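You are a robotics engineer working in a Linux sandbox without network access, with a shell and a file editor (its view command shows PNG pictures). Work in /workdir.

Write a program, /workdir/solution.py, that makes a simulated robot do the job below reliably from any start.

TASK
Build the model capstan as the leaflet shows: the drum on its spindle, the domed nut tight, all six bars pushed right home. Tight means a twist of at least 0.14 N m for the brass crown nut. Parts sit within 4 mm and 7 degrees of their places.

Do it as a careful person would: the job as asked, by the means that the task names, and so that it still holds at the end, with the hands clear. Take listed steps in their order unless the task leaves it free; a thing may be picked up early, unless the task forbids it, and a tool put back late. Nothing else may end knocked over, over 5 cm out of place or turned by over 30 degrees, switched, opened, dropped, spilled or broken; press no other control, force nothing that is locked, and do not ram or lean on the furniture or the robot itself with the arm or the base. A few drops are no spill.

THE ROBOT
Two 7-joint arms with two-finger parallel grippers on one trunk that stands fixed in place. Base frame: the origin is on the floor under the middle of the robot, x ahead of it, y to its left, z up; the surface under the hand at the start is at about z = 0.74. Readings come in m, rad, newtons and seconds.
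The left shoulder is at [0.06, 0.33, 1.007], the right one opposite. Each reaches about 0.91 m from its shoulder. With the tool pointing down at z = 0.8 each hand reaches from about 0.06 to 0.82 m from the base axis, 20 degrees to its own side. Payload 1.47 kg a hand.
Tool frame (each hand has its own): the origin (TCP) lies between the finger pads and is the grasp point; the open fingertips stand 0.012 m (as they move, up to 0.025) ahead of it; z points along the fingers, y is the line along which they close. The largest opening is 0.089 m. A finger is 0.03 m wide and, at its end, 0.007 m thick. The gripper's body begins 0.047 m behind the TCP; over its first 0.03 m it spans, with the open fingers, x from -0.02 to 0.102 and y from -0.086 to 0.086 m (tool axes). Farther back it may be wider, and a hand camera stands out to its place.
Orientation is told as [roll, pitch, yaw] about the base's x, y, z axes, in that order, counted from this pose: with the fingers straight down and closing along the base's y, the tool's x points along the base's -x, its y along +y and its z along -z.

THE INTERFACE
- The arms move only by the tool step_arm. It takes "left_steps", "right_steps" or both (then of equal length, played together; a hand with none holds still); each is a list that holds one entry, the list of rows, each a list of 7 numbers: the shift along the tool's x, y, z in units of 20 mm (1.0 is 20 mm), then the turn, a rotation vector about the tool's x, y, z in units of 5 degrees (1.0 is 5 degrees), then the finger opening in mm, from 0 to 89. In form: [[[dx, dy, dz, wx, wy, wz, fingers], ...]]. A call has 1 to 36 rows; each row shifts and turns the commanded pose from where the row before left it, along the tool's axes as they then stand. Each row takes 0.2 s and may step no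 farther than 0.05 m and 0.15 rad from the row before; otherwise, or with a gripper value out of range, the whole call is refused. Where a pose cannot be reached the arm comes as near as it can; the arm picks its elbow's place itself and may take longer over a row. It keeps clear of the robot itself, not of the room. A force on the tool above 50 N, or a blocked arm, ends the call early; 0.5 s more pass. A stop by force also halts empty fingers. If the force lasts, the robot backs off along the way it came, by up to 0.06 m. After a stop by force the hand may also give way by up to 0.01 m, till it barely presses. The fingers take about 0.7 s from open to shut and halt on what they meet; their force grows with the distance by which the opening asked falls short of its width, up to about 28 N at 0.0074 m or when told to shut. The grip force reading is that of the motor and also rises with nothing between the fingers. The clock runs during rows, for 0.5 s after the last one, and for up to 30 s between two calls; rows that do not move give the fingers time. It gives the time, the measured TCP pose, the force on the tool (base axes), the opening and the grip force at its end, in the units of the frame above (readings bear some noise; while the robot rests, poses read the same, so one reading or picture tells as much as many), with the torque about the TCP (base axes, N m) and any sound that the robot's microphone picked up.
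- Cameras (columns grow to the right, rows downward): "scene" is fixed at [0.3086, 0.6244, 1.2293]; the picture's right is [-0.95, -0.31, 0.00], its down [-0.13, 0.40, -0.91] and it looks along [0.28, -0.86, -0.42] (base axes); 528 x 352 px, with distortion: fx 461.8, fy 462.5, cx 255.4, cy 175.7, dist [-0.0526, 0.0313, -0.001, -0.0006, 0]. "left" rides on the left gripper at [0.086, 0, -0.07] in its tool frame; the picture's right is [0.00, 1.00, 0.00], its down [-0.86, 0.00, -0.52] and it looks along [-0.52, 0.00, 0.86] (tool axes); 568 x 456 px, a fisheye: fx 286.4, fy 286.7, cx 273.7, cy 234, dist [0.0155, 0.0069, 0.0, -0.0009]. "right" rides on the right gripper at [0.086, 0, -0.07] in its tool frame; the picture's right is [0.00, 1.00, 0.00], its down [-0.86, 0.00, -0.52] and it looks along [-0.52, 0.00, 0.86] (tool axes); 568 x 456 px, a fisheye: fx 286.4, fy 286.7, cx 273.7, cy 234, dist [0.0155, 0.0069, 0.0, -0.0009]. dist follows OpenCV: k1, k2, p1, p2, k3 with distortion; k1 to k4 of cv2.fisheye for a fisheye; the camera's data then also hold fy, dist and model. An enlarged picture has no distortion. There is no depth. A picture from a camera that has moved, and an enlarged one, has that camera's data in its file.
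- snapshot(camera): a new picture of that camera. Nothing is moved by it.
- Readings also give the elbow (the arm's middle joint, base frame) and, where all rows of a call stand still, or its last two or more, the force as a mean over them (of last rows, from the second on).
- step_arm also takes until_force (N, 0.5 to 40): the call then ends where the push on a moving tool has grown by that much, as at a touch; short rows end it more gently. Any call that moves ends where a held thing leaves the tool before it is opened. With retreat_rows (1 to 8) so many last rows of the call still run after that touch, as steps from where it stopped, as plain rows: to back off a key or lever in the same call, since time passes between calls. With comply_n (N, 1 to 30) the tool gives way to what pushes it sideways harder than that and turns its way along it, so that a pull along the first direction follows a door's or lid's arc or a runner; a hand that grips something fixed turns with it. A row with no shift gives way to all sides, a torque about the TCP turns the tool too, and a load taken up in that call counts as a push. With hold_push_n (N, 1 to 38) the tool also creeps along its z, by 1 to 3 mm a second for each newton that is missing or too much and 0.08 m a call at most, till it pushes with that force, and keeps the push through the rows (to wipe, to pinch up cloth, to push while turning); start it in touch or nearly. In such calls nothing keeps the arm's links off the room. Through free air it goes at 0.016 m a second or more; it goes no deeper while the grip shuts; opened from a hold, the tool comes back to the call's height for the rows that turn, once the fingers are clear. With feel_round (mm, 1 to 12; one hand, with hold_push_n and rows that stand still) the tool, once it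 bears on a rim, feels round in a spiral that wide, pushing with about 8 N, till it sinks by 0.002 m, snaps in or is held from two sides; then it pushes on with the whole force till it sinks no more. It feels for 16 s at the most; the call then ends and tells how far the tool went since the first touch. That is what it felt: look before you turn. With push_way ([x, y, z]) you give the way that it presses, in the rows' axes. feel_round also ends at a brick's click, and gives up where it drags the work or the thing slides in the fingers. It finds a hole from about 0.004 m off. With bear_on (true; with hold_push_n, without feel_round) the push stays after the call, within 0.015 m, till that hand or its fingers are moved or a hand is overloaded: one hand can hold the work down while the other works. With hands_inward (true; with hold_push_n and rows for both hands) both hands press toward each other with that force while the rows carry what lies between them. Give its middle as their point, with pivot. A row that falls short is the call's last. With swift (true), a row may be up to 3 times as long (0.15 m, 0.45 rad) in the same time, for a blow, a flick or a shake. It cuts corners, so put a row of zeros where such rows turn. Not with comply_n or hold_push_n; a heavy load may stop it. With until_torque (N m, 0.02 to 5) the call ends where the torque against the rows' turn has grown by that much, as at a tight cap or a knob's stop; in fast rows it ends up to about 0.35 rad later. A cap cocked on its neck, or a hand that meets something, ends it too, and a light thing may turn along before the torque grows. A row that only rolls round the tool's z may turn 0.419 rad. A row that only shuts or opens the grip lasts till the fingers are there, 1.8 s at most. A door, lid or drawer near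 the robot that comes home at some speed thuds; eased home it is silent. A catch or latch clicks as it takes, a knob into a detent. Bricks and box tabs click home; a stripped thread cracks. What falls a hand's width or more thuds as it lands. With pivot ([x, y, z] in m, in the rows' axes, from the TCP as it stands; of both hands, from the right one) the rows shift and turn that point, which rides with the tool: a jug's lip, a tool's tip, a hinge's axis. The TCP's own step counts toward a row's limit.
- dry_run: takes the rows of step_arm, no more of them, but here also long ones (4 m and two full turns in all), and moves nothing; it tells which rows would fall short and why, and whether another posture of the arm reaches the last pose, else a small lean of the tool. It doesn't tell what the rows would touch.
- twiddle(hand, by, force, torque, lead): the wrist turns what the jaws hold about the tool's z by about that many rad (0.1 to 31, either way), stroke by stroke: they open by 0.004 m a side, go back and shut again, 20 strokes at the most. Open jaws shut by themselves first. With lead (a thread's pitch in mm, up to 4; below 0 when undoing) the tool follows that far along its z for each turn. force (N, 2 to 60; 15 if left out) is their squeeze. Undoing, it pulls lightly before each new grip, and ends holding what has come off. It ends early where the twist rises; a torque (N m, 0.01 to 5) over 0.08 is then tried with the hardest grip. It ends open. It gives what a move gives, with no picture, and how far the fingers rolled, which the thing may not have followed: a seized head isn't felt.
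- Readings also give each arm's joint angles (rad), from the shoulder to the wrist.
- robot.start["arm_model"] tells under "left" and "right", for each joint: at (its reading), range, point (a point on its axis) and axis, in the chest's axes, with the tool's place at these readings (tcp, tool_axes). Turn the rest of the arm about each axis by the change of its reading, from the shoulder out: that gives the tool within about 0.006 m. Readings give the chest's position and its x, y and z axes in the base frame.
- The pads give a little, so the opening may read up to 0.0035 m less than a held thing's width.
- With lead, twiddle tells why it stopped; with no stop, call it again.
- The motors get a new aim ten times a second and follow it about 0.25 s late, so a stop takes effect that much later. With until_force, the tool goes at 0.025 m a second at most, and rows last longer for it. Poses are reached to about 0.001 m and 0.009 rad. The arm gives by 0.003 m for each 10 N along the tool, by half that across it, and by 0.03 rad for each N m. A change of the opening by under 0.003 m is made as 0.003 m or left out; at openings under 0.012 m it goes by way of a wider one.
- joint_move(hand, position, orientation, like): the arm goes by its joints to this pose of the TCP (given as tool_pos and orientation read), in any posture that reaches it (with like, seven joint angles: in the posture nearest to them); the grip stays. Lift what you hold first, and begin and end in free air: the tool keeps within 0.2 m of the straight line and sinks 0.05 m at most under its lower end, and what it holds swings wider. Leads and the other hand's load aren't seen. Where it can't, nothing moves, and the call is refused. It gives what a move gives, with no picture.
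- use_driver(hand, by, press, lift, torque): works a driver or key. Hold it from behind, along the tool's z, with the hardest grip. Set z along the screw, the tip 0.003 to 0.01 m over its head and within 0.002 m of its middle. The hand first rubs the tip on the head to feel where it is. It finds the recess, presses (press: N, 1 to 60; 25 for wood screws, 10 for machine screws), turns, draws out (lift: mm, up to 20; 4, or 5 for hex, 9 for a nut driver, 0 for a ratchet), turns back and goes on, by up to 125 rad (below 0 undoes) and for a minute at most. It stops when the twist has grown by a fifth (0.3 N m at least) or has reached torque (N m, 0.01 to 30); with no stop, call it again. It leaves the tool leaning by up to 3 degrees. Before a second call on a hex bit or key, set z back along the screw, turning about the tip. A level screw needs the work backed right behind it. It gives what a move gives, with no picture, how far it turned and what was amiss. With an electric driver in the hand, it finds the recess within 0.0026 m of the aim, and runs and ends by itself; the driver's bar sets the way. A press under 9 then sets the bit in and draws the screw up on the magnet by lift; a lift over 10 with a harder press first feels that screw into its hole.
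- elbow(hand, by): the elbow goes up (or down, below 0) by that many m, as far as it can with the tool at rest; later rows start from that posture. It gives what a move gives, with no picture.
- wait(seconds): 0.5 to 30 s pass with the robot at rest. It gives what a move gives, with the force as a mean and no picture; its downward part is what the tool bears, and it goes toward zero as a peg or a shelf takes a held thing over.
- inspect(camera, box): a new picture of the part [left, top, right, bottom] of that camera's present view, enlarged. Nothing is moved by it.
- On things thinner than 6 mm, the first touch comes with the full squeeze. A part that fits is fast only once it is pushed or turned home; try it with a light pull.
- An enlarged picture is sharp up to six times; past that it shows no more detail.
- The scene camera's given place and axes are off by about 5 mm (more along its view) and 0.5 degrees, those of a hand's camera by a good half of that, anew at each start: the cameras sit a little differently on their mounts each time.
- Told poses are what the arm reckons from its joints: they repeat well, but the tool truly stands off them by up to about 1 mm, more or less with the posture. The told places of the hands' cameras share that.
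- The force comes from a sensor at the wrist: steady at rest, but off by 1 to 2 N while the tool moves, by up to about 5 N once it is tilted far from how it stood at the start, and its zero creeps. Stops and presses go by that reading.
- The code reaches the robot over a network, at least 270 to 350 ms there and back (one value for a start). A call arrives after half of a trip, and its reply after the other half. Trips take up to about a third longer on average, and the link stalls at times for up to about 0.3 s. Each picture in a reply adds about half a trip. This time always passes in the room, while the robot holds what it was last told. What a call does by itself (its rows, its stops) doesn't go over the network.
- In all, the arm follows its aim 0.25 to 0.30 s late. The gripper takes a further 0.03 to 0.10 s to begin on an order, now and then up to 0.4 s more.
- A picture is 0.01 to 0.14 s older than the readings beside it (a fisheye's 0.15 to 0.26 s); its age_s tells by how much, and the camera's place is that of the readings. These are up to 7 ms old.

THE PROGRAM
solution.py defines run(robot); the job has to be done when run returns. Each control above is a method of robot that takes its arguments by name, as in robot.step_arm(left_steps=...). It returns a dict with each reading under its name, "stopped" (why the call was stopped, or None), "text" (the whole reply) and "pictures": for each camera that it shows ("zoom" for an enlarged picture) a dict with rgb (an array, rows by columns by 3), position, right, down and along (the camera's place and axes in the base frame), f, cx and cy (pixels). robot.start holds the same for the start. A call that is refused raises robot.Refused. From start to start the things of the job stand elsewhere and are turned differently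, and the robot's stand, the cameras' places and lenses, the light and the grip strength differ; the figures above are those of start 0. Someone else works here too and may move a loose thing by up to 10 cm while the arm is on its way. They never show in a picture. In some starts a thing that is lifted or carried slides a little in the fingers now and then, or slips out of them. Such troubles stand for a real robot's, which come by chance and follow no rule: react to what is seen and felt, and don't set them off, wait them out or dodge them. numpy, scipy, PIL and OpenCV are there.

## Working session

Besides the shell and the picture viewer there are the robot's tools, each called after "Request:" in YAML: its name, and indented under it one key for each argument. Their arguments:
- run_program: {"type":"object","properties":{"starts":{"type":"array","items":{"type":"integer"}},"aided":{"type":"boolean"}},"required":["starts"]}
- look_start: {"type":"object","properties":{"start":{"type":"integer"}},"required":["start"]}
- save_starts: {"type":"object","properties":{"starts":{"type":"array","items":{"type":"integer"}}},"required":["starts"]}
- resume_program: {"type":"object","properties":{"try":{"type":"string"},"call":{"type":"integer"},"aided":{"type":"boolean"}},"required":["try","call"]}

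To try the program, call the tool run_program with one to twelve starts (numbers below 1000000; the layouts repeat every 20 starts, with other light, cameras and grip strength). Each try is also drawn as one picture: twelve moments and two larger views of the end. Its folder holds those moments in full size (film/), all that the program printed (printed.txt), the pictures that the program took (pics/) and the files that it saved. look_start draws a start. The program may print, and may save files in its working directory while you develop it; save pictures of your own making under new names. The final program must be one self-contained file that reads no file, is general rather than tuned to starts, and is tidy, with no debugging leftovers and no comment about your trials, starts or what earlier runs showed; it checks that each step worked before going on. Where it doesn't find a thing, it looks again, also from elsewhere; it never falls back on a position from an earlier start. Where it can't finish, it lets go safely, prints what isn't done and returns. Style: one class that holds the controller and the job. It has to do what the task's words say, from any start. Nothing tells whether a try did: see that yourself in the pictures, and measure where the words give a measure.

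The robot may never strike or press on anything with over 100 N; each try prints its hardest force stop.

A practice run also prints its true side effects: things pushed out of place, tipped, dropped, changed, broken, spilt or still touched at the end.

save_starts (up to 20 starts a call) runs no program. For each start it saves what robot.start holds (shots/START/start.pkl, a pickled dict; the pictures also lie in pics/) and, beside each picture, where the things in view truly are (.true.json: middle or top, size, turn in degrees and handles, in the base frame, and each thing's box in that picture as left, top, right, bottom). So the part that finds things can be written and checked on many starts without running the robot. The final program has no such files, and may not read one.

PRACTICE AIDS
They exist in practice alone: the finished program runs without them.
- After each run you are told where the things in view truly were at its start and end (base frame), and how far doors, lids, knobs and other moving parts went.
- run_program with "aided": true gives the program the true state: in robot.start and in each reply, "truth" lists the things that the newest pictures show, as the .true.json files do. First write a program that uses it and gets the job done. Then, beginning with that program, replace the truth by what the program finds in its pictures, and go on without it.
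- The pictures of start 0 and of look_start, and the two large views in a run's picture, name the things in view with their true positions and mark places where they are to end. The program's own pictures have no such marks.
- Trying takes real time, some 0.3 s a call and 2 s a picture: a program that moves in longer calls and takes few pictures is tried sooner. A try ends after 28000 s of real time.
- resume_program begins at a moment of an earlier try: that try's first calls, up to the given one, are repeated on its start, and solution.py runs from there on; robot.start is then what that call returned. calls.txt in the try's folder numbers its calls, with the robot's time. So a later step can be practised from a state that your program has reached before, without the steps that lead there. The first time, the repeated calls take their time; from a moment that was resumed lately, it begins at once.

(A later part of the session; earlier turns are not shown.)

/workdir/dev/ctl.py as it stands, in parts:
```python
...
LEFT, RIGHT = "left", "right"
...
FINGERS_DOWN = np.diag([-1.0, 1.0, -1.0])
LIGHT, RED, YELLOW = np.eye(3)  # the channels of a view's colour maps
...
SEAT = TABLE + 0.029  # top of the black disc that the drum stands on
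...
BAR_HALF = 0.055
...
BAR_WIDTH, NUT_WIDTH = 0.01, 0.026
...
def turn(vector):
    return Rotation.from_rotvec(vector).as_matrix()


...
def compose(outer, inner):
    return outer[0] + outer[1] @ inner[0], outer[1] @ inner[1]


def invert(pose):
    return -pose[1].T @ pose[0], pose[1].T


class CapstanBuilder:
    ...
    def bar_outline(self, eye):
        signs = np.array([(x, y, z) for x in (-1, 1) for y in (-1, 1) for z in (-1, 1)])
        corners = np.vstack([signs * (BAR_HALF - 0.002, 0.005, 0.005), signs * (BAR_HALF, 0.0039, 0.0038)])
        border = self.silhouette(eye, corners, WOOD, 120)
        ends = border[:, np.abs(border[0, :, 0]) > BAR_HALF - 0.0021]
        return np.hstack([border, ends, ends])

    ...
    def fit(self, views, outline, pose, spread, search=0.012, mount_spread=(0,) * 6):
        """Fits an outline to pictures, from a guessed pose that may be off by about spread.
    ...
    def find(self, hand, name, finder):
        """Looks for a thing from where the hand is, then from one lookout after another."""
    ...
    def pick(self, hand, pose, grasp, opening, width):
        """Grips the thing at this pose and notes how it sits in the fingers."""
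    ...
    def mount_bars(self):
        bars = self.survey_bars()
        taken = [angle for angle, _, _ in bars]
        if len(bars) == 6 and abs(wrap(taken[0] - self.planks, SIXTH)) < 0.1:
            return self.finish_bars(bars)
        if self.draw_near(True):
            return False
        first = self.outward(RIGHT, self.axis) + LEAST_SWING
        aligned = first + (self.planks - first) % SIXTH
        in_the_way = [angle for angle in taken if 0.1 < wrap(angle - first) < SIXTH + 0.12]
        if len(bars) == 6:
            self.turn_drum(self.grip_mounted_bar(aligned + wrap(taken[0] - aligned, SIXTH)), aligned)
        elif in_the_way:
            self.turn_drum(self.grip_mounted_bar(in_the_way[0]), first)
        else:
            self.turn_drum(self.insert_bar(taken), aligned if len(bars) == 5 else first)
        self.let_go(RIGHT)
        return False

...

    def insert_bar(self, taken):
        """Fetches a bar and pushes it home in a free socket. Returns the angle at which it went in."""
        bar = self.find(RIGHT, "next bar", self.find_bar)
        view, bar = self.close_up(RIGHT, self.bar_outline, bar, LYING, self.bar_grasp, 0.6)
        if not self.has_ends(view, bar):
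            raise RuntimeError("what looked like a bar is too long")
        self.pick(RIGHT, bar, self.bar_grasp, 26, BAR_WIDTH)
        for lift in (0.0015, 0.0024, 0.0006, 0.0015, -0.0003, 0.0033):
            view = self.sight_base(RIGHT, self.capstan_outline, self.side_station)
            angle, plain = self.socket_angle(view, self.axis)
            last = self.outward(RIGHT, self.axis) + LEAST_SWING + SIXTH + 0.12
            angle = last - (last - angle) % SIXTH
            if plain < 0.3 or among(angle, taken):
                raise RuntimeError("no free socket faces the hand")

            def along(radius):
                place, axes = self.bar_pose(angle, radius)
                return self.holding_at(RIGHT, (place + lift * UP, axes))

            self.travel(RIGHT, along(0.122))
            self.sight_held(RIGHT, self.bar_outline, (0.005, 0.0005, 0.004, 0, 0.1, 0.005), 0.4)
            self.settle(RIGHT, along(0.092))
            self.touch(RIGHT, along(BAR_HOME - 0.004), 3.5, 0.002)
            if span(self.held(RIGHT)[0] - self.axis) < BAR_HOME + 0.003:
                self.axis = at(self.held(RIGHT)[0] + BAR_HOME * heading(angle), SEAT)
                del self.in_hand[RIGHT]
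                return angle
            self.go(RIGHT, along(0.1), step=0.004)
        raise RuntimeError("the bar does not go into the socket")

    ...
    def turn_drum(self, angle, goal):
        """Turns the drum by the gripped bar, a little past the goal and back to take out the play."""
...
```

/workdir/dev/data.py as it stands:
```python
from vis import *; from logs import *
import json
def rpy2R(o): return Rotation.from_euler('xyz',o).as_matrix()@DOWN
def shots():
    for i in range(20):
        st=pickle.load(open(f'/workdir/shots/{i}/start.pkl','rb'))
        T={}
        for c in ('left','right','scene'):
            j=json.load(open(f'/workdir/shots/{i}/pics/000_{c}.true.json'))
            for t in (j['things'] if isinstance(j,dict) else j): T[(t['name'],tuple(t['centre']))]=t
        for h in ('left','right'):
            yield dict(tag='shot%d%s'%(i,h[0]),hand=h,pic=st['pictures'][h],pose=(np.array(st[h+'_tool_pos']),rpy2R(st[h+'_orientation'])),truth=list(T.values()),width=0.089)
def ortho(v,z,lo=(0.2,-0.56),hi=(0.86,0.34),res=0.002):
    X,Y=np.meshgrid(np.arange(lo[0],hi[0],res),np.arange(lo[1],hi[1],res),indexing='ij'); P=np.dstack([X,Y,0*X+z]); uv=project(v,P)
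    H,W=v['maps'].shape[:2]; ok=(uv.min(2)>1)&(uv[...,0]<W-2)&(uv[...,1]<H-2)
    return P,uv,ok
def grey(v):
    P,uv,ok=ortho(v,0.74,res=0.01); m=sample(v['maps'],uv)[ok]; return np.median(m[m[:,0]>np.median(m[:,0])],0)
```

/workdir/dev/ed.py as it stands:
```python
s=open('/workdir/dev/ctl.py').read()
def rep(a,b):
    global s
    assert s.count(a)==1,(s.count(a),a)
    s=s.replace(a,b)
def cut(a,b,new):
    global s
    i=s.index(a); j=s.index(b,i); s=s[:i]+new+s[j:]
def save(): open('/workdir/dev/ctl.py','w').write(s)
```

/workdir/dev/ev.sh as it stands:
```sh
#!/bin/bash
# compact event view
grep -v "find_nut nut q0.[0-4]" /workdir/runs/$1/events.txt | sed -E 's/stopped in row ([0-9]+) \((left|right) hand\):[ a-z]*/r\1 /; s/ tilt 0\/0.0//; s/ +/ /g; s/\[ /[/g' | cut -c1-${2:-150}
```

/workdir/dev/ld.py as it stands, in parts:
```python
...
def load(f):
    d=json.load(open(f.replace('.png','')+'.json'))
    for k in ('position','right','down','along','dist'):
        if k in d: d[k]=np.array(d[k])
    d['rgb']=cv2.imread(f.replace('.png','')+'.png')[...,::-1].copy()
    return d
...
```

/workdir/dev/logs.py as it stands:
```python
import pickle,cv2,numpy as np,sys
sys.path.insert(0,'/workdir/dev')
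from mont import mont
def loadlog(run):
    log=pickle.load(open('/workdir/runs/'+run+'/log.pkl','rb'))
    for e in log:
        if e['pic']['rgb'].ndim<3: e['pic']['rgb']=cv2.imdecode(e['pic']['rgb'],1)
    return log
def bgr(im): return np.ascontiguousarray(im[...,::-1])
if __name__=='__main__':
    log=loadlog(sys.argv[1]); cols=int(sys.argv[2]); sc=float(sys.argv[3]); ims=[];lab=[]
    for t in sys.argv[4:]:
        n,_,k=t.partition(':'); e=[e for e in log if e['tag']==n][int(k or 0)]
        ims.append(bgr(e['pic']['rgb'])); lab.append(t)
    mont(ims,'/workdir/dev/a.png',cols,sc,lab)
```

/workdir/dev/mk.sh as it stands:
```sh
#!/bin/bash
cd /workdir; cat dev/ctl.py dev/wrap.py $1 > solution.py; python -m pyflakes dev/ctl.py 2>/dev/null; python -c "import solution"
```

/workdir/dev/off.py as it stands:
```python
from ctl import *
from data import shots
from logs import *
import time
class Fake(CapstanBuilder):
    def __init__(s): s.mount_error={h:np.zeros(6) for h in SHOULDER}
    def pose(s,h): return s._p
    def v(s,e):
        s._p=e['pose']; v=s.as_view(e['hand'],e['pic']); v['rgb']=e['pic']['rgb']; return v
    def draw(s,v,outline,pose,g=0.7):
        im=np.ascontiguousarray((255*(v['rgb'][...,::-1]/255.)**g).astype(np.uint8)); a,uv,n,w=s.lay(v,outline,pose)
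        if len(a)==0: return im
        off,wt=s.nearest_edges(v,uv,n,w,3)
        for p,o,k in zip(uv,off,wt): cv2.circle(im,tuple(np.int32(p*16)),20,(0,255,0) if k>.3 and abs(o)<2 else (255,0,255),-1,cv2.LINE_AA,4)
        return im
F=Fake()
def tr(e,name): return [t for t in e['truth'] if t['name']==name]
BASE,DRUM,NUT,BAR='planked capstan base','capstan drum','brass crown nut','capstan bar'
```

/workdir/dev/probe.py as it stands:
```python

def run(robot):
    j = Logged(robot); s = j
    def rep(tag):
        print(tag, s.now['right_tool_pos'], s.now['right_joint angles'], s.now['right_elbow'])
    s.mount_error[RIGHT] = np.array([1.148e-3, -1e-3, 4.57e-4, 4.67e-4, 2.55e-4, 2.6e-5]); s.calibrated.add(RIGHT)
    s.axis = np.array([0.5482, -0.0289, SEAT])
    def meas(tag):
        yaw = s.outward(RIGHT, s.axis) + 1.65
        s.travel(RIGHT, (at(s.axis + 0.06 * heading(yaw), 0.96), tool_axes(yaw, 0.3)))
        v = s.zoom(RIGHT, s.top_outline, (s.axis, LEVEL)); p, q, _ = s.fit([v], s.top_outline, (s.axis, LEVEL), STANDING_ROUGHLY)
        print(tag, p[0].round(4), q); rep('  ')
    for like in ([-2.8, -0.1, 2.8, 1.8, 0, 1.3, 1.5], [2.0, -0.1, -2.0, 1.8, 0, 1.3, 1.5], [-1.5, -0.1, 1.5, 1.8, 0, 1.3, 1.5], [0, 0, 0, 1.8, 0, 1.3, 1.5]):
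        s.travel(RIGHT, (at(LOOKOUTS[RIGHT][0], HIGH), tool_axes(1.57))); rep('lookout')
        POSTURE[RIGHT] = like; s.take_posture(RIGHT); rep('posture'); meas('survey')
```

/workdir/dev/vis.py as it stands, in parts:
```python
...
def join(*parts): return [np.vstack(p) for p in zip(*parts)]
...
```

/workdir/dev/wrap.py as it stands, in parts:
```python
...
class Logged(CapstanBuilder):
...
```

Request:
run_program:
  starts: [215]
  aided: true

```text
start 215: the program ran to its end; ended at 999 s after 393 calls; force stops 0; side effects: none; picture: runs/027_start215/film.png
truly, at the start (base frame, m): planked capstan base middle [0.535, -0.033, 0.798], turned 124.0 degrees; capstan drum middle [0.485, 0.159, 0.778], turned -85.0 degrees; capstan bar middle [0.451, -0.276, 0.757], turned -76.0 degrees; capstan bar middle [0.492, -0.267, 0.757], turned -81.0 degrees; capstan bar middle [0.533, -0.258, 0.757], turned -77.0 degrees; capstan bar middle [0.574, -0.249, 0.757], turned -75.0 degrees; capstan bar middle [0.615, -0.24, 0.757], turned -80.0 degrees; capstan bar middle [0.656, -0.232, 0.757], turned -78.0 degrees; brass crown nut middle [0.349, -0.048, 0.748], turned -160.0 degrees; bar rest middle [0.554, -0.254, 0.746], turned -78.0 degrees; safety goggles middle [0.15, -0.65, 0.987], turned -180.0 degrees; orange funnel middle [0.508, 0.31, 0.761], turned -90.0 degrees
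truly, at the end (base frame, m): planked capstan base middle [0.532, -0.033, 0.798], turned 124.0 degrees; capstan drum middle [0.533, -0.033, 0.807], turned -54.0 degrees; capstan bar middle [0.57, -0.088, 0.83], turned -56.0 degrees; capstan bar middle [0.599, -0.027, 0.83], turned 5.0 degrees; capstan bar middle [0.504, -0.093, 0.83], turned -116.0 degrees; capstan bar middle [0.493, 0.02, 0.83], turned 127.0 degrees; capstan bar middle [0.466, -0.041, 0.83], turned -173.0 degrees; capstan bar middle [0.559, 0.028, 0.83], turned 68.0 degrees; brass crown nut middle [0.532, -0.033, 0.854], turned -172.0 degrees; bar rest middle [0.554, -0.254, 0.746], turned -78.0 degrees; towing winch middle [0.441, 0.385, 0.753], turned -96.0 degrees; orange funnel middle [0.508, 0.31, 0.761], turned -90.0 degrees; ballast bar middle [0.553, 0.385, 0.748], turned -87.0 degrees; brass thumb nut middle [0.573, 0.31, 0.748], turned 90.0 degrees; green tugboat deck middle [0.411, 0.612, 0.754], turned -90.0 degrees; blue rudder servo middle [0.608, 0.385, 0.754], turned -80.0 degrees
six bars home: it found no way there; nothing moved
the capstan is built
```

```bash
cd /workdir; dev/ev.sh 027_start215 170 | sed -n 36,130p; python - <<'E'
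import cv2,numpy as np
ims=[cv2.resize(cv2.imread('/workdir/runs/026_start215/pics/%s.png'%n),(400,400)) for n in ['198_right','204_right','207_zoom','214_zoom','216_zoom','227_zoom','237_zoom','269_zoom']]
cv2.imwrite('/workdir/dev/a.png',np.vstack([np.hstack(ims[:4]),np.hstack(ims[4:])]))
E
```

```text
 348.9 #35 sight_base top q0.95 [0.532 -0.034 0.7691] err [0.8 0.6 0.2] 
 348.9 BARS J 0.04 planks 123 
 356.7 #38 close_up bar q0.84 [0.4519 -0.2768 0.7572] err [1. -0.7 -0.2] tilt 0/0.2 
 372.3 #39 sight_base capstan q0.81 [0.5321 -0.0329 0.7689] err [-0. -0.2 0.1] 
 372.3 socket q0.73 err 1.0
 376.4 #40 sight_held bar q0.74 [0.5086 -0.1532 0.8332] err [1.1 -0.8 -1.2] tilt 0/0.5 
 376.4 held [1.1 -0.1 14.4] slid [0.9 -0.1 -0.5] [-0. -0.3 0.3]
 386.4 > touch r15 [0.5194, -0.0972, 0.8476] [0.0, -1.0, 0.3]
 396.4 > touch r5 [0.4921, -0.0845, 0.8477] [-0.3, -0.9, 0.5]
 396.4 pushed 1.6
 405.5 #41 sight_base top q1.00 [0.5326 -0.0332 0.7692] err [0.6 -0.3 -0.1] 
 405.5 BARS 20:1.1/-0.2 J -0.056 planks 123 derr -0.3 perr -0.5
 418.5 #45 close_up bar q0.85 [0.4934 -0.2677 0.7575] err [0.9 -1.3 -0.5] tilt 0/0.2 
 433.8 #46 sight_base capstan q0.78 [0.5326 -0.033 0.7689] err [0.2 -0.6 0.1] 
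 433.8 socket q0.75 err -0.4
 437.9 #47 sight_held bar q0.90 [0.5782 -0.1464 0.8345] err [0.9 -1. -0.5] tilt 0/0.4 
 437.9 held [-0.2 0.3 14.6] slid [-0.1 0.3 -0.2] [-0. -0.5 0.1]
 448.1 > touch r15 [0.5568, -0.0946, 0.8481] [0.4, -0.8, 0.5]
 457.9 > touch r4 [0.4924, -0.0855, 0.848] [-0.6, -0.8, 0.4]
 457.9 pushed 0.6
 466.9 #48 sight_base top q0.99 [0.5324 -0.0336 0.7692] err [0.2 0.8 -0.2] 
 466.9 BARS 23:1.0/3.3 -37:1.0/-0.5 J -0.208 planks 123 derr 2.0 perr -0.5
 492.8 #54 close_up bar q0.90 [0.6573 -0.2316 0.7579] err [-0.2 -1.3 -0.9] tilt 0/0.2 
 509.6 #55 sight_base capstan q0.77 [0.5328 -0.0328 0.7689] err [0.2 -0.8 0.1] 
 509.6 socket q0.74 err 0.6
 513.7 #56 sight_held bar q0.87 [0.582 -0.1459 0.8339] err [0.3 -0.9 -0.9] tilt 0/0.7 
 513.7 held [-0.1 0.4 14.3] slid [0.2 0.4 -0.5] [0. -0.6 0.1]
 523.8 > touch r15 [0.5591, -0.094, 0.8477] [0.5, -0.9, 0.2]
 533.6 > touch r4 [0.4923, -0.0858, 0.8475] [-0.2, -0.4, 0.0]
 533.6 pushed 0.5
 542.7 #57 sight_base top q1.00 [0.5323 -0.0337 0.7691] err [0.2 1. -0. ] 
 542.7 BARS 21:1.0/1.4 -99:0.6/-2.7 -39:1.0/-0.4 J -0.389 planks 123 derr 0.5 perr -0.5
 568.4 #63 close_up bar q0.89 [0.5751 -0.2495 0.7579] err [0.7 -1. -0.9] tilt 0/0.2 
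 584.4 #64 sight_base capstan q0.74 [0.5324 -0.0331 0.7688] err [0.2 -0.3 0.2] 
 584.4 socket q0.74 err 0.7
 588.5 #65 sight_held bar q0.82 [0.5805 -0.1451 0.8339] err [0.3 -0.5 -0.9] tilt 0/0.4 
 588.5 held [-0.3 0.2 14.1] slid [-0. 0.2 -0.8] [0. -0.3 0.1]
 598.7 > touch r15 [0.5592, -0.0935, 0.8474] [0.9, -0.9, -0.1]
 608.3 > touch r4 [0.4924, -0.0856, 0.8477] [-0.1, -0.9, 0.1]
 608.3 pushed 0.9
 617.2 #66 sight_base top q0.99 [0.5323 -0.0333 0.7691] err [-0.2 0.7 -0.2] 
 617.2 BARS 21:1.1/1.8 -159:0.9/-3.3 -99:1.1/-3.2 -39:1.1/-1.9 J -0.756 planks 123 derr -0.8 perr -0.5
 629.9 #70 close_up bar q0.90 [0.5341 -0.2585 0.7575] err [0.7 -0.9 -0.5] tilt 0/0.3 
 650.9 PROBLEM it found no way there; nothing moved ['mount_bars', 'insert_bar', 'sight_base', 'unwind', 'unwind', 'take_posture', 'call', '_answer'] [0.5495, -0.3197, 0.
 658.1 > touch r9 [0.5334, -0.2587, 0.7699] [0.2, -0.5, 0.9]
 669.6 UNWOUND right [2.047, -0.38, -1.808, 2.101, -0.442, 0.991, 1.826]
 674.5 #71 sight_base top q1.00 [0.5326 -0.0339 0.7692] err [0.5 0.8 -0. ] 
 674.5 BARS 21:1.2/1.8 -159:0.8/-3.2 -99:1.0/-3.1 -39:1.0/-1.8 J 0.384 planks 123 derr -0.7 perr -0.5
 699.9 #77 close_up bar q0.86 [0.6161 -0.241 0.7578] err [1.2 -0.9 -0.9] tilt 0/0.2 
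 716.1 #78 sight_base capstan q0.76 [0.5329 -0.0334 0.7688] err [0.7 -0.6 0.2] 
 716.1 socket q0.75 err -0.0
 720.2 #79 sight_held bar q0.81 [0.582 -0.145 0.834] err [1.4 -0.5 -1. ] tilt 0/0.2 
 720.2 held [0.3 0.3 14.2] slid [0.2 0.3 -0.6] [0. -0.2 0.2]
 730.6 > touch r16 [0.5595, -0.0933, 0.8479] [0.3, -1.3, 0.8]
 740.3 > touch r4 [0.4929, -0.0852, 0.8477] [-0.2, -1.0, 0.9]
 740.3 pushed 0.5
 749.3 #80 sight_base top q0.99 [0.5329 -0.0339 0.7691] err [0.6 0.6 0.1] 
 749.3 #81 survey_bars bar_end q0.80 [0.5702 0.0223 0.8297] err [-0.1 -0.4 0.2] tilt 3/3.0 
 749.3 BARS 21:1.3/2.2 141:0.9/-3.7 -159:1.3/-3.7 -99:0.9/-3.3 -39:1.1/-0.8 J 0.201 planks 123 derr -0.8 perr -0.5
 779.4 #87 close_up bar q0.86 [0.5342 -0.2584 0.7576] err [0.6 -1.1 -0.6] tilt 0/0.2 
 794.0 #88 sight_base capstan q0.76 [0.5329 -0.0331 0.7689] err [0.4 -0.8 0.1] 
 794.0 socket q0.75 err 0.2
 798.1 #89 sight_held bar q0.81 [0.5828 -0.1452 0.8338] err [0.5 -0.7 -0.8] tilt 1/0.3 
 798.1 held [-0.1 0.5 14.8] slid [-0.1 0.5 -0.3] [0. -0.2 0.1]
 808.2 > touch r15 [0.5603, -0.0935, 0.8481] [0.8, -1.0, 0.6]
 818.0 > touch r4 [0.504, -0.0928, 0.8485] [-0.3, -0.6, 0.5]
 818.0 pushed 0.5
 826.7 #90 sight_base top q0.97 [0.5326 -0.0339 0.7692] err [0.5 0.8 -0.1] 
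 826.7 #91 survey_bars bar_end q0.83 [0.5993 -0.0243 0.8297] err [0.3 -0.1 0.4] tilt 3/3.0 
 826.7 #91 survey_bars bar_end q0.84 [0.5579 0.0287 0.8297] err [0.1 0.2 0.3] tilt 3/3.0 
 826.7 BARS -28:1.1/0.5 32:1.1/1.4 92:0.8/-4.1 152:1.3/-4.3 -148:1.4/-4.1 -88:0.8/-4.0 J 0.089 planks 123 derr -1.5 perr -0.5
 852.4 #92 sight_base top q1.00 [0.5326 -0.0336 0.7691] err [0.3 0.7 0. ] 
 852.4 BARS -25:1.0/3.1 35:0.9/4.1 95:0.9/3.2 155:1.2/-1.5 -145:1.4/-1.3 -85:0.8/-1.3 J 0.089 planks 123 derr 1.2 perr -0.5
 876.9 #94 sight_base top q0.99 [0.5327 -0.0339 0.7691] err [0.6 0.8 0. ] 
 876.9 BARS -27:1.4/-2.4 33:1.3/1.9 93:1.1/1.0 153:1.0/-3.6 -147:1.0/-3.6 -87:0.8/-3.7 J 0.065 planks 123 derr -1.1 perr -0.5
 908.3 #96 sight_base top q0.99 [0.5327 -0.0337 0.7692] err [0.4 0.6 -0. ] 
 908.3 BARS -27:1.3/-2.3 33:1.2/1.8 93:1.0/0.9 153:1.1/-3.7 -147:1.2/-3.6 -87:0.9/-3.6 J -0.096 planks 123 derr -1.1 perr -0.5
 935.2 #98 sight_base top q1.00 [0.5325 -0.0337 0.769 ] err [0.3 0.8 0.1] 
 935.2 BARS -26:1.2/-1.3 34:1.0/3.0 94:0.8/2.2 154:0.9/1.0 -146:1.2/-2.4 -86:0.8/-2.4 J -0.087 planks 123 derr 0.2 perr -0.5
 966.7 #100 sight_base top q0.97 [0.5325 -0.0337 0.7692] err [0.3 0.8 -0.1] 
 966.7 BARS -26:1.2/-1.6 34:1.1/2.6 94:1.0/1.8 154:1.0/0.6 -146:1.2/-1.8 -86:0.9/-2.7 J -0.117 planks 123 derr -0.2 perr -0.5
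 990.7 #102 sight_base top q1.00 [0.5326 -0.034 0.7692] err [0.6 0.9 0. ] 
 990.7 #103 survey_bars bar_end q0.88 [0.5586 0.0283 0.8297] err [-0.5 0.1 0.1] tilt 3/3.0 
 990.7 BARS -27:1.4/-2.5 33:1.2/1.9 93:1.1/1.0 153:1.2/-0.1 -147:1.5/-2.8 -87:1.0/-2.2 J -0.093 planks 123 derr -1.0 perr -0.5
```

View /workdir/dev/a.png

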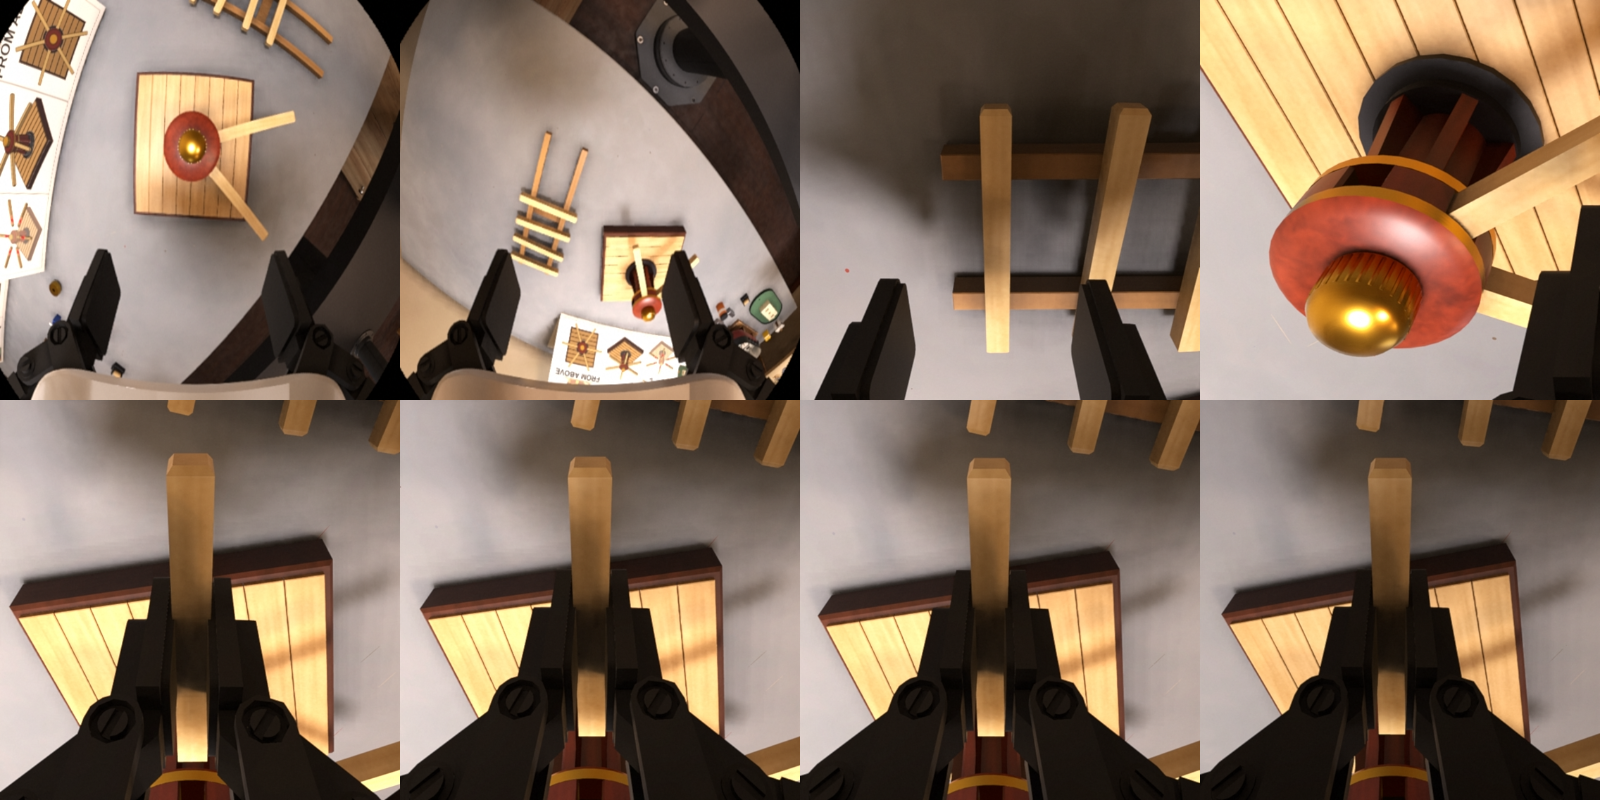

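```bash
cd /workdir/dev; grep calibrate ../runs/027_start215/events.txt; sed -n 176,196p ../runs/026_start215/calls.txt; python - <<'E'
from ed import *
rep('''    def insert_bar(self, taken):
        """Fetches a bar and pushes it home in a free socket. Returns the angle at which it went in."""
        bar = self.find(RIGHT, "next bar", self.find_bar)
''','''    def fetch_bar(self):
        bar = self.find(RIGHT, "next bar", self.find_bar)
''')
rep('''        self.pick(RIGHT, bar, self.bar_grasp, 26, BAR_WIDTH)
''','''        self.pick(RIGHT, bar, self.bar_grasp, 26, BAR_WIDTH)

    def insert_bar(self, taken):
        """Pushes the held bar home in a free socket. Returns the angle at which it went in."""
''')
rep('''        else:
            self.turn_drum(self.insert_bar(taken)''','''        else:
            self.fetch_bar()
            self.turn_drum(self.insert_bar(taken)''')
save()
E
python - <<'E'
import pickle,sys
sys.path.insert(0,'/workdir/dev')
L=pickle.load(open('/workdir/runs/027_start215/log.pkl','rb')); print(repr(L[-1]['error']))
e=L[-1]['error']
open('/workdir/dev/probe.py','w').write('''
def run(robot):
    s = Logged(robot)
    s.mount_error[RIGHT] = np.array(%s); s.calibrated.add(RIGHT)
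    s.axis = np.array([0.5333, -0.033, SEAT]); s.opening[RIGHT] = 0
    s.in_hand[RIGHT] = (np.array([0, 0, 0.015]), FINGERS_DOWN); s.hanging[RIGHT] = 0
    try: s.insert_bar([])
    except RuntimeError as p: print(p)
    finally:
        pickle.dump(s.log, open('log.pkl', 'wb')); open('events.txt', 'w').write('\\n'.join(s.events) + '\\n')
''' % e.round(6).tolist())
E
cd ..; dev/mk.sh dev/probe.py
```

```text
  21.1 #9 calibrate drum q0.70 [0.4848 0.1592 0.74  ] err [ 0.1  0.3 -0. ] tilt 0/0.0 [-2.3  1.7  3.8  0.3 -0.9 -0. ]
  85.2 #19 calibrate capstan q0.82 [ 0.5343 -0.0328  0.769 ] err [ 0.6 -0.6 -0. ] tilt 0/0.0 [-1.3  0.5  4.   0.1  0.8 -0. ]
176 509.0 s step_arm
177 510.3 s step_arm
178 511.6 s step_arm
179 514.1 s step_arm
180 515.8 s step_arm
181 522.1 s step_arm
182 522.5 s inspect
183 526.2 s step_arm
184 526.5 s inspect
185 528.5 s step_arm
186 529.8 s step_arm
187 531.1 s step_arm
188 532.4 s step_arm
189 534.7 s step_arm
190 536.8 s step_arm
191 539.9 s step_arm
192 540.2 s inspect
193 544.0 s step_arm
194 544.4 s inspect
195 546.3 s step_arm
196 547.6 s step_arm
array([-1.32335991e-03,  4.92004970e-04,  3.97485514e-03,  1.38020322e-04,
        8.39475596e-04, -1.39793332e-06])
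```

Request:
resume_program:
  try: "026_start215"
  call: 181
  aided: true

```text
start 215: the program ran to its end; ended at 629 s after 60 calls; force stops 0; side effects: cs bar5 is still touched; picture: runs/028_start215/film.png
truly, at the start (base frame, m): planked capstan base middle [0.535, -0.033, 0.798], turned 124.0 degrees; capstan drum middle [0.485, 0.159, 0.778], turned -85.0 degrees; capstan bar middle [0.451, -0.276, 0.757], turned -76.0 degrees; capstan bar middle [0.492, -0.267, 0.757], turned -81.0 degrees; capstan bar middle [0.533, -0.258, 0.757], turned -77.0 degrees; capstan bar middle [0.574, -0.249, 0.757], turned -75.0 degrees; capstan bar middle [0.615, -0.24, 0.757], turned -80.0 degrees; capstan bar middle [0.656, -0.232, 0.757], turned -78.0 degrees; brass crown nut middle [0.349, -0.048, 0.748], turned -160.0 degrees; bar rest middle [0.554, -0.254, 0.746], turned -78.0 degrees; safety goggles middle [0.15, -0.65, 0.987], turned -180.0 degrees; orange funnel middle [0.508, 0.31, 0.761], turned -90.0 degrees
truly, at the end (base frame, m): planked capstan base middle [0.534, -0.032, 0.798], turned 124.0 degrees; capstan drum middle [0.534, -0.032, 0.807], turned 172.0 degrees; capstan bar middle [0.468, -0.023, 0.83], turned 172.0 degrees; capstan bar middle [0.492, -0.084, 0.83], turned -129.0 degrees; capstan bar middle [0.533, -0.258, 0.757], turned -77.0 degrees; capstan bar middle [0.574, -0.249, 0.757], turned -75.0 degrees; capstan bar middle [0.615, -0.24, 0.757], turned -80.0 degrees; capstan bar middle [0.571, -0.124, 0.83], turned -68.0 degrees; bar rest middle [0.554, -0.254, 0.746], turned -78.0 degrees; towing winch middle [0.441, 0.385, 0.753], turned -96.0 degrees; orange funnel middle [0.508, 0.31, 0.761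], turned -90.0 degrees; ballast bar middle [0.503, 0.385, 0.748], turned -93.0 degrees; ballast bar middle [0.553, 0.385, 0.748], turned -87.0 degrees; capstan leaflet middle [0.814, 0.121, 0.873], turned -77.0 degrees; brass thumb nut middle [0.573, 0.31, 0.748], turned 90.0 degrees; green tugboat deck middle [0.411, 0.612, 0.754], turned -90.0 degrees
the bar does not go into the socket
```

```bash
cd /workdir; dev/ev.sh 028_start215 170; python - <<'E'
import pickle,sys
sys.path.insert(0,'/workdir/dev')
L=pickle.load(open('/workdir/runs/028_start215/log.pkl','rb'))
for e in L[2:]:
    print(e['tag'],e['joints'],[(t['name'],t['centre'],t['yaw'],t['tilt']) for t in e['truth'] if (t['name']=='capstan bar' and t['centre'][2]>0.8) or t['name']=='capstan drum'])
E
```

```text
 525.1 #2 sight_base capstan q0.77 [0.5344 -0.0322 0.7688] err [-0.6 -0.7 0.2] 
 525.1 socket q0.75 err 0.0
 529.2 #3 sight_held bar q0.76 [0.5826 -0.1463 0.8387] err [0.5 -0.5 -3.7] tilt 1/2.7 
 529.2 held [2.2 0.2 10.1] slid [2.2 0.2 -4.9] [0. -2.6 0.1]
 536.4 > touch r7 [0.5661, -0.1071, 0.844] [0.4, -1.1, -0.1]
 541.7 #4 sight_base capstan q0.79 [0.5344 -0.0321 0.7689] err [0.2 -0.3 0.1] 
 541.7 socket q0.76 err -0.1
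 546.1 #5 sight_held bar q0.76 [0.5825 -0.1442 0.8351] err [1. -1.3 -3.1] tilt 3/0.2 
 546.1 held [2.1 -0. 9.6] slid [-0.1 -0.2 -0.5] [-0. -0.2 0. ]
 554.5 > touch r7 [0.5656, -0.1071, 0.8444] [0.7, -1.3, -0.1]
 559.9 #6 sight_base capstan q0.79 [0.5341 -0.0322 0.7689] err [0.2 -0.1 0.1] 
 559.9 socket q0.77 err -0.1
 564.2 #7 sight_held bar q0.75 [0.5809 -0.1454 0.8334] err [0.9 -0.7 -4.3] tilt 3/0.9 
 564.2 held [2.3 0.3 9.1] slid [0.2 0.4 -0.5] [-0. -0.9 -0. ]
 574.2 > touch r7 [0.5656, -0.107, 0.8414] [0.4, -1.2, 0.3]
 579.4 #8 sight_base capstan q0.77 [0.5341 -0.0323 0.7689] err [0.3 -0. 0.1] 
 579.4 socket q0.78 err -0.2
 583.7 #9 sight_held bar q0.75 [0.5822 -0.1445 0.834 ] err [1.3 -0.9 -5. ] tilt 4/0.2 
 583.7 held [2.4 -0.1 8.3] slid [0.1 -0.4 -0.7] [0. -0.2 -0. ]
 592.2 > touch r8 [0.5644, -0.1075, 0.8425] [1.0, -1.3, -0.4]
 597.4 #10 sight_base capstan q0.80 [0.5342 -0.0322 0.7689] err [0.2 -0.1 0.1] 
 597.4 socket q0.77 err -0.2
 601.6 #11 sight_held bar q0.74 [0.5814 -0.1439 0.8308] err [0.4 -0.4 -4.8] tilt 4/0.4 
 601.6 held [2.4 0.4 8.8] slid [-0.1 0.4 0.4] [0. 0.4 -0. ]
 608.9 > touch r8 [0.5652, -0.1071, 0.841] [0.0, -1.4, 0.2]
 614.0 #12 sight_base capstan q0.78 [0.5342 -0.0323 0.7688] err [0.4 -0.1 0.2] 
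 614.0 socket q0.75 err -0.1
 618.3 #13 sight_held bar q0.73 [0.5803 -0.145 0.8352] err [0.9 -1.2 -5.2] tilt 4/0.7 
 618.3 held [2.6 0.3 8.7] slid [0.2 -0.1 -0.1] [0. -0.7 0. ]
 626.7 > touch r7 [0.5641, -0.1072, 0.8447] [0.7, -1.1, 0.1]
sight_base [0.902, 0.12, -0.4, 2.11, 0.061, 0.927, 1.648] [('capstan drum', [0.534, -0.032, 0.807], 173.0, 0), ('capstan bar', [0.468, -0.025, 0.83], 173.0, 3), ('capstan bar', [0.494, -0.085, 0.83], -128.0, 3), ('capstan bar', [0.477, -0.096, 0.887], -68.0, 0)]
sight_held [0.754, 0.45, -0.463, 1.852, 0.255, 0.894, 1.34] [('capstan drum', [0.534, -0.032, 0.807], 173.0, 0), ('capstan bar', [0.468, -0.025, 0.83], 173.0, 3), ('capstan bar', [0.494, -0.085, 0.83], -128.0, 3), ('capstan bar', [0.582, -0.146, 0.835], -67.0, 1)]
sight_base [0.96, 0.126, -0.456, 2.107, 0.07, 0.923, 1.646] [('capstan drum', [0.534, -0.032, 0.807], 173.0, 0), ('capstan bar', [0.468, -0.024, 0.83], 173.0, 3), ('capstan bar', [0.494, -0.085, 0.83], -128.0, 3), ('capstan bar', [0.479, -0.094, 0.887], -68.0, 0)]
sight_held [0.798, 0.464, -0.489, 1.855, 0.213, 0.878, 1.388] [('capstan drum', [0.534, -0.032, 0.807], 173.0, 0), ('capstan bar', [0.468, -0.024, 0.83], 173.0, 3), ('capstan bar', [0.494, -0.085, 0.83], -128.0, 3), ('capstan bar', [0.581, -0.144, 0.832], -67.0, 3)]
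sight_base [0.97, 0.122, -0.468, 2.114, 0.07, 0.916, 1.644] [('capstan drum', [0.534, -0.032, 0.807], 173.0, 0), ('capstan bar', [0.468, -0.024, 0.83], 173.0, 3), ('capstan bar', [0.493, -0.084, 0.83], -128.0, 3), ('capstan bar', [0.478, -0.094, 0.887], -68.0, 0)]
sight_held [0.808, 0.463, -0.497, 1.866, 0.218, 0.867, 1.386] [('capstan drum', [0.534, -0.032, 0.807], 173.0, 0), ('capstan bar', [0.468, -0.024, 0.83], 173.0, 3), ('capstan bar', [0.493, -0.084, 0.83], -128.0, 3), ('capstan bar', [0.58, -0.145, 0.829], -67.0, 3)]
sight_base [0.986, 0.126, -0.485, 2.11, 0.077, 0.918, 1.642] [('capstan drum', [0.534, -0.032, 0.807], 173.0, 0), ('capstan bar', [0.468, -0.024, 0.83], 173.0, 3), ('capstan bar', [0.493, -0.084, 0.83], -128.0, 3), ('capstan bar', [0.478, -0.095, 0.886], -68.0, 0)]
sight_held [0.827, 0.473, -0.515, 1.859, 0.211, 0.871, 1.4] [('capstan drum', [0.534, -0.032, 0.807], 173.0, 0), ('capstan bar', [0.468, -0.024, 0.83], 173.0, 3), ('capstan bar', [0.493, -0.084, 0.83], -128.0, 3), ('capstan bar', [0.581, -0.144, 0.829], -67.0, 4)]
sight_base [1.0, 0.134, -0.499, 2.098, 0.077, 0.932, 1.634] [('capstan drum', [0.534, -0.032, 0.807], 173.0, 0), ('capstan bar', [0.468, -0.024, 0.83], 173.0, 3), ('capstan bar', [0.493, -0.084, 0.83], -128.0, 3), ('capstan bar', [0.479, -0.094, 0.887], -67.0, 0)]
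sight_held [0.834, 0.482, -0.52, 1.857, 0.213, 0.871, 1.4] [('capstan drum', [0.534, -0.032, 0.807], 173.0, 0), ('capstan bar', [0.468, -0.024, 0.83], 173.0, 3), ('capstan bar', [0.493, -0.084, 0.83], -128.0, 3), ('capstan bar', [0.581, -0.144, 0.826], -67.0, 4)]
sight_base [1.007, 0.126, -0.504, 2.112, 0.073, 0.918, 1.641] [('capstan drum', [0.534, -0.032, 0.807], 172.0, 0), ('capstan bar', [0.468, -0.023, 0.83], 172.0, 3), ('capstan bar', [0.493, -0.084, 0.83], -129.0, 3), ('capstan bar', [0.478, -0.095, 0.887], -68.0, 0)]
sight_held [0.848, 0.468, -0.536, 1.869, 0.22, 0.869, 1.403] [('capstan drum', [0.534, -0.032, 0.807], 172.0, 0), ('capstan bar', [0.468, -0.023, 0.83], 172.0, 3), ('capstan bar', [0.493, -0.084, 0.83], -129.0, 3), ('capstan bar', [0.579, -0.145, 0.83], -68.0, 4)]
```

```bash
cd /workdir/dev; cat show.py; cat > h1.py <<'E'
from off import *
L=loadlog('028_start215'); ims=[]
for n in (3,9):
    e=L[n]; F.mount_error[RIGHT]=e['error']; v=F.v(e); f=e['fits']; best=max(f,key=lambda x:x[3])
    print([(round(x[3],2),compose(invert(e['pose']),x[2])[0].round(4)) for x in f])
    ims.append(cv2.resize(F.draw(v,F.bar_outline,best[2]),(760,760)))
cv2.imwrite('a.png',np.hstack(ims))
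E
python h1.py
```

```text
import sys
from off import *
# python show.py RUN cols scale n n n ... ; n+ draws fits
log=loadlog(sys.argv[1]); cols=int(sys.argv[2]); sc=float(sys.argv[3]); ims=[];lab=[]
for t in sys.argv[4:]:
    e=log[int(t.rstrip('+'))]
    if t.endswith('+') and e['fits']:
        F.mount_error[e['hand']]=e['error']; v=F.v(e); name,g,p,q,_=max(e['fits'],key=lambda f:f[3])
        ims.append(F.draw(v,getattr(F,name),p)); lab.append('%s %s q%.2f'%(t,e['tag'],q))
    else:
        ims.append(bgr(e['pic']['rgb'])); lab.append(t+' '+e['tag'])
mont(ims,'/workdir/dev/a.png',cols,sc,lab)
[(np.float64(0.76), array([0.0022, 0.0002, 0.0101]))]
[(np.float64(0.75), array([ 0.0024, -0.0001,  0.0083]))]
```

View /workdir/dev/a.png

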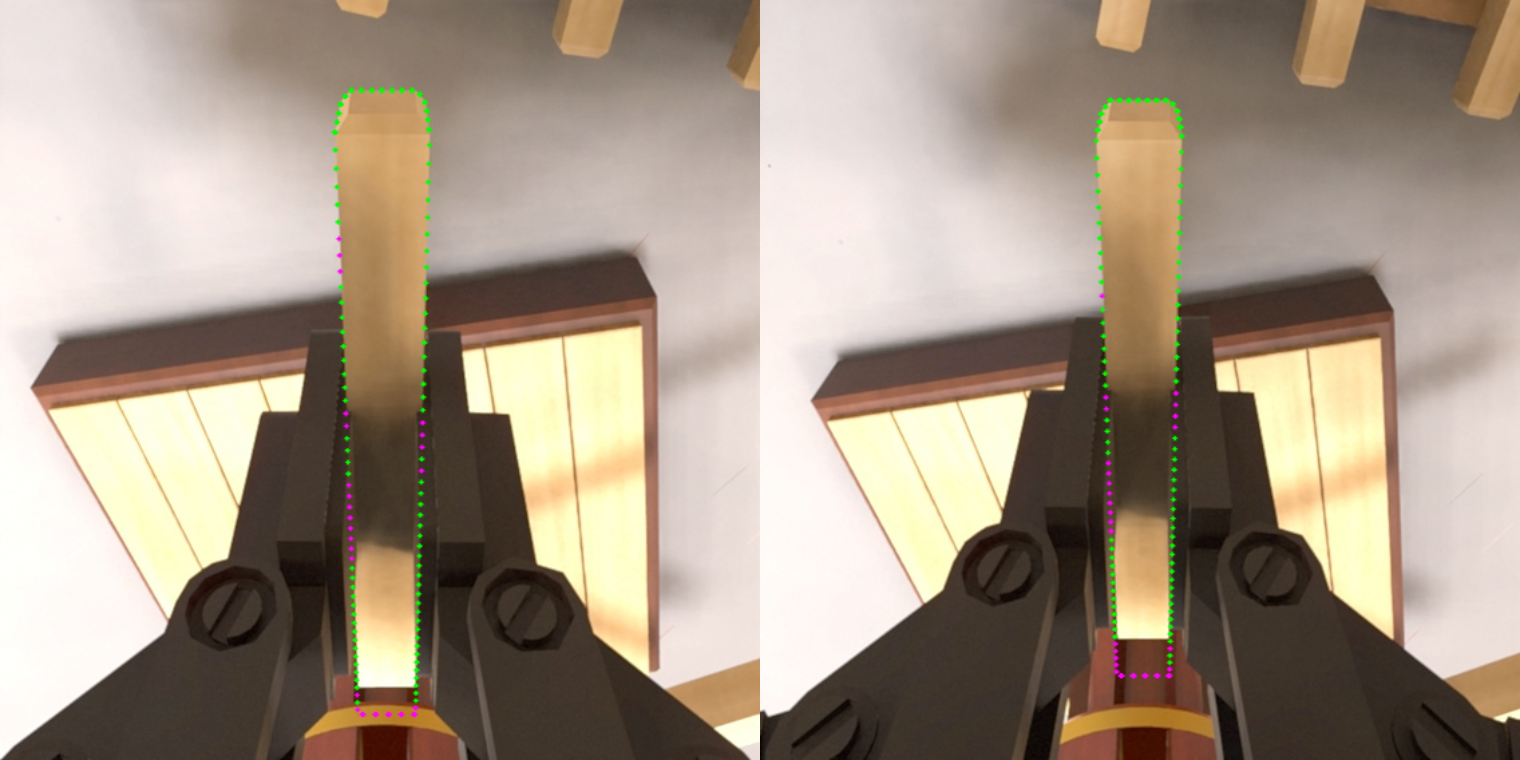

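```bash
cd /workdir/dev; cat > h2.py <<'E'
from off import *
import glob,sys,ctl,pickle,os
from multiprocessing import Pool
cv2.setNumThreads(1)
def collect():
    S=[]
    for f in sorted(glob.glob('/workdir/runs/0[12]?_*/log.pkl')):
        if int(f.split('/')[-2][:3])<18: continue
        for n,e in enumerate(loadlog(f.split('/')[-2])):
            if e['tag']=='sight_held' and e['fits'] and e['fits'][0][0]=='bar_outline' and e['truth']:
                e['id']=(f.split('/')[-2],n); S.append(e)
    pickle.dump(S,open('held.pkl','wb')); return S
S=pickle.load(open('held.pkl','rb')) if os.path.exists('held.pkl') else collect()
def mk(col,extra):
    def outline(eye):
        b=F.bar_outline(eye); tip=b[0,:,0]>BAR_HALF-0.0021
        if col is not None: b[2,tip]=col
        return np.hstack([b]+[b[:,tip]]*extra)
    return outline
SP=(0.005,0.0005,0.004,0,0.1,0.005)
def held(v,outline,guess,least=0.4):
    pose,share,_=F.fit([v],outline,guess,SP)
    for tilt in (0.12,-0.12,0.25,-0.25):
        if share<least+0.15:
            t=F.fit([v],outline,(guess[0],guess[1]@turn([0,tilt,0])),SP); pose,share=max((pose,share),t[:2],key=lambda r:r[1])
    return pose,share
VARS=[(None,0,0.4),(0.5*LIGHT-RED,0,0.4),(0.5*LIGHT-RED,1,0.4),(0.5*LIGHT-RED,1,0.65)]
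def job(i):
    e=S[i]; F.mount_error[RIGHT]=e['error']; v=F.v(e); rng=np.random.default_rng(i)
    f=max(e['fits'],key=lambda f:f[3]); t=min(tr(e,BAR),key=lambda t:np.linalg.norm(t['centre']-f[2][0])); R=[]
    g0=e['fits'][0][1]
    for k in range(3):
        g=g0 if k==0 else compose(g0,(rng.normal(size=3)*(0.003,0,0.002),turn([0,rng.normal()*0.07,0])))
        row=[]
        for col,extra,least in VARS:
            p,q=held(v,mk(col,extra),g,least); d=(p[0]-t['centre'])*1000
            row.append([q,p[1][:,0]@d,d[2],np.degrees(abs(np.arcsin(p[1][2,0])))-t['tilt']])
        R.append(row)
    return R
if __name__=='__main__':
    print(len(S)); R=np.array(Pool(6).map(job,range(len(S)))); np.save('h2.npy',R)
    for name,sl in (('orig',slice(0,1)),('pert',slice(1,3))):
        for j,vv in enumerate(VARS):
            r=R[:,sl,j].reshape(-1,4); bad=(abs(r[:,2]-0.7)>2)|(abs(r[:,3])>2.2)
            print(name,j,'q %.2f p5 %.2f'%(r[:,0].mean(),np.percentile(r[:,0],5)),'good mean',r[~bad,1:].mean(0).round(2),'sd',r[~bad,1:].std(0).round(2),'bad',bad.sum(),'of',len(r),'q bad',np.sort(r[bad,0]).round(2)[-6:])
E
nproc; time python h2.py
```

```text
2
320
orig 0 q 0.79 p5 0.66 good mean [-0.21  1.15 -0.11] sd [0.81 0.58 0.54] bad 18 of 320 q bad [0.73 0.74 0.74 0.74 0.76 0.78]
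orig 1 q 0.78 p5 0.66 good mean [-0.21  1.04 -0.1 ] sd [0.81 0.57 0.56] bad 15 of 320 q bad [0.73 0.74 0.74 0.76 0.77 0.81]
orig 2 q 0.80 p5 0.68 good mean [-0.21  1.05 -0.1 ] sd [0.81 0.57 0.56] bad 11 of 320 q bad [0.68 0.68 0.7  0.73 0.73 0.74]
orig 3 q 0.82 p5 0.73 good mean [-0.29  1.02 -0.14] sd [0.72 0.55 0.49] bad 91 of 320 q bad [0.83 0.84 0.85 0.86 0.87 0.89]
pert 0 q 0.74 p5 0.59 good mean [0.26 1.29 0.29] sd [1.11 0.65 0.83] bad 272 of 640 q bad [0.84 0.84 0.84 0.84 0.85 0.86]
pert 1 q 0.74 p5 0.59 good mean [0.25 1.15 0.28] sd [1.11 0.63 0.84] bad 273 of 640 q bad [0.85 0.87 0.87 0.88 0.88 0.89]
pert 2 q 0.75 p5 0.61 good mean [0.29 1.14 0.26] sd [1.13 0.63 0.83] bad 234 of 640 q bad [0.84 0.85 0.85 0.85 0.85 0.86]
pert 3 q 0.81 p5 0.73 good mean [-0.18  1.03 -0.08] sd [0.84 0.54 0.57] bad 278 of 640 q bad [0.87 0.87 0.87 0.87 0.87 0.88]
real	3m39.380s
user	4m3.621s
sys	0m3.279s
```

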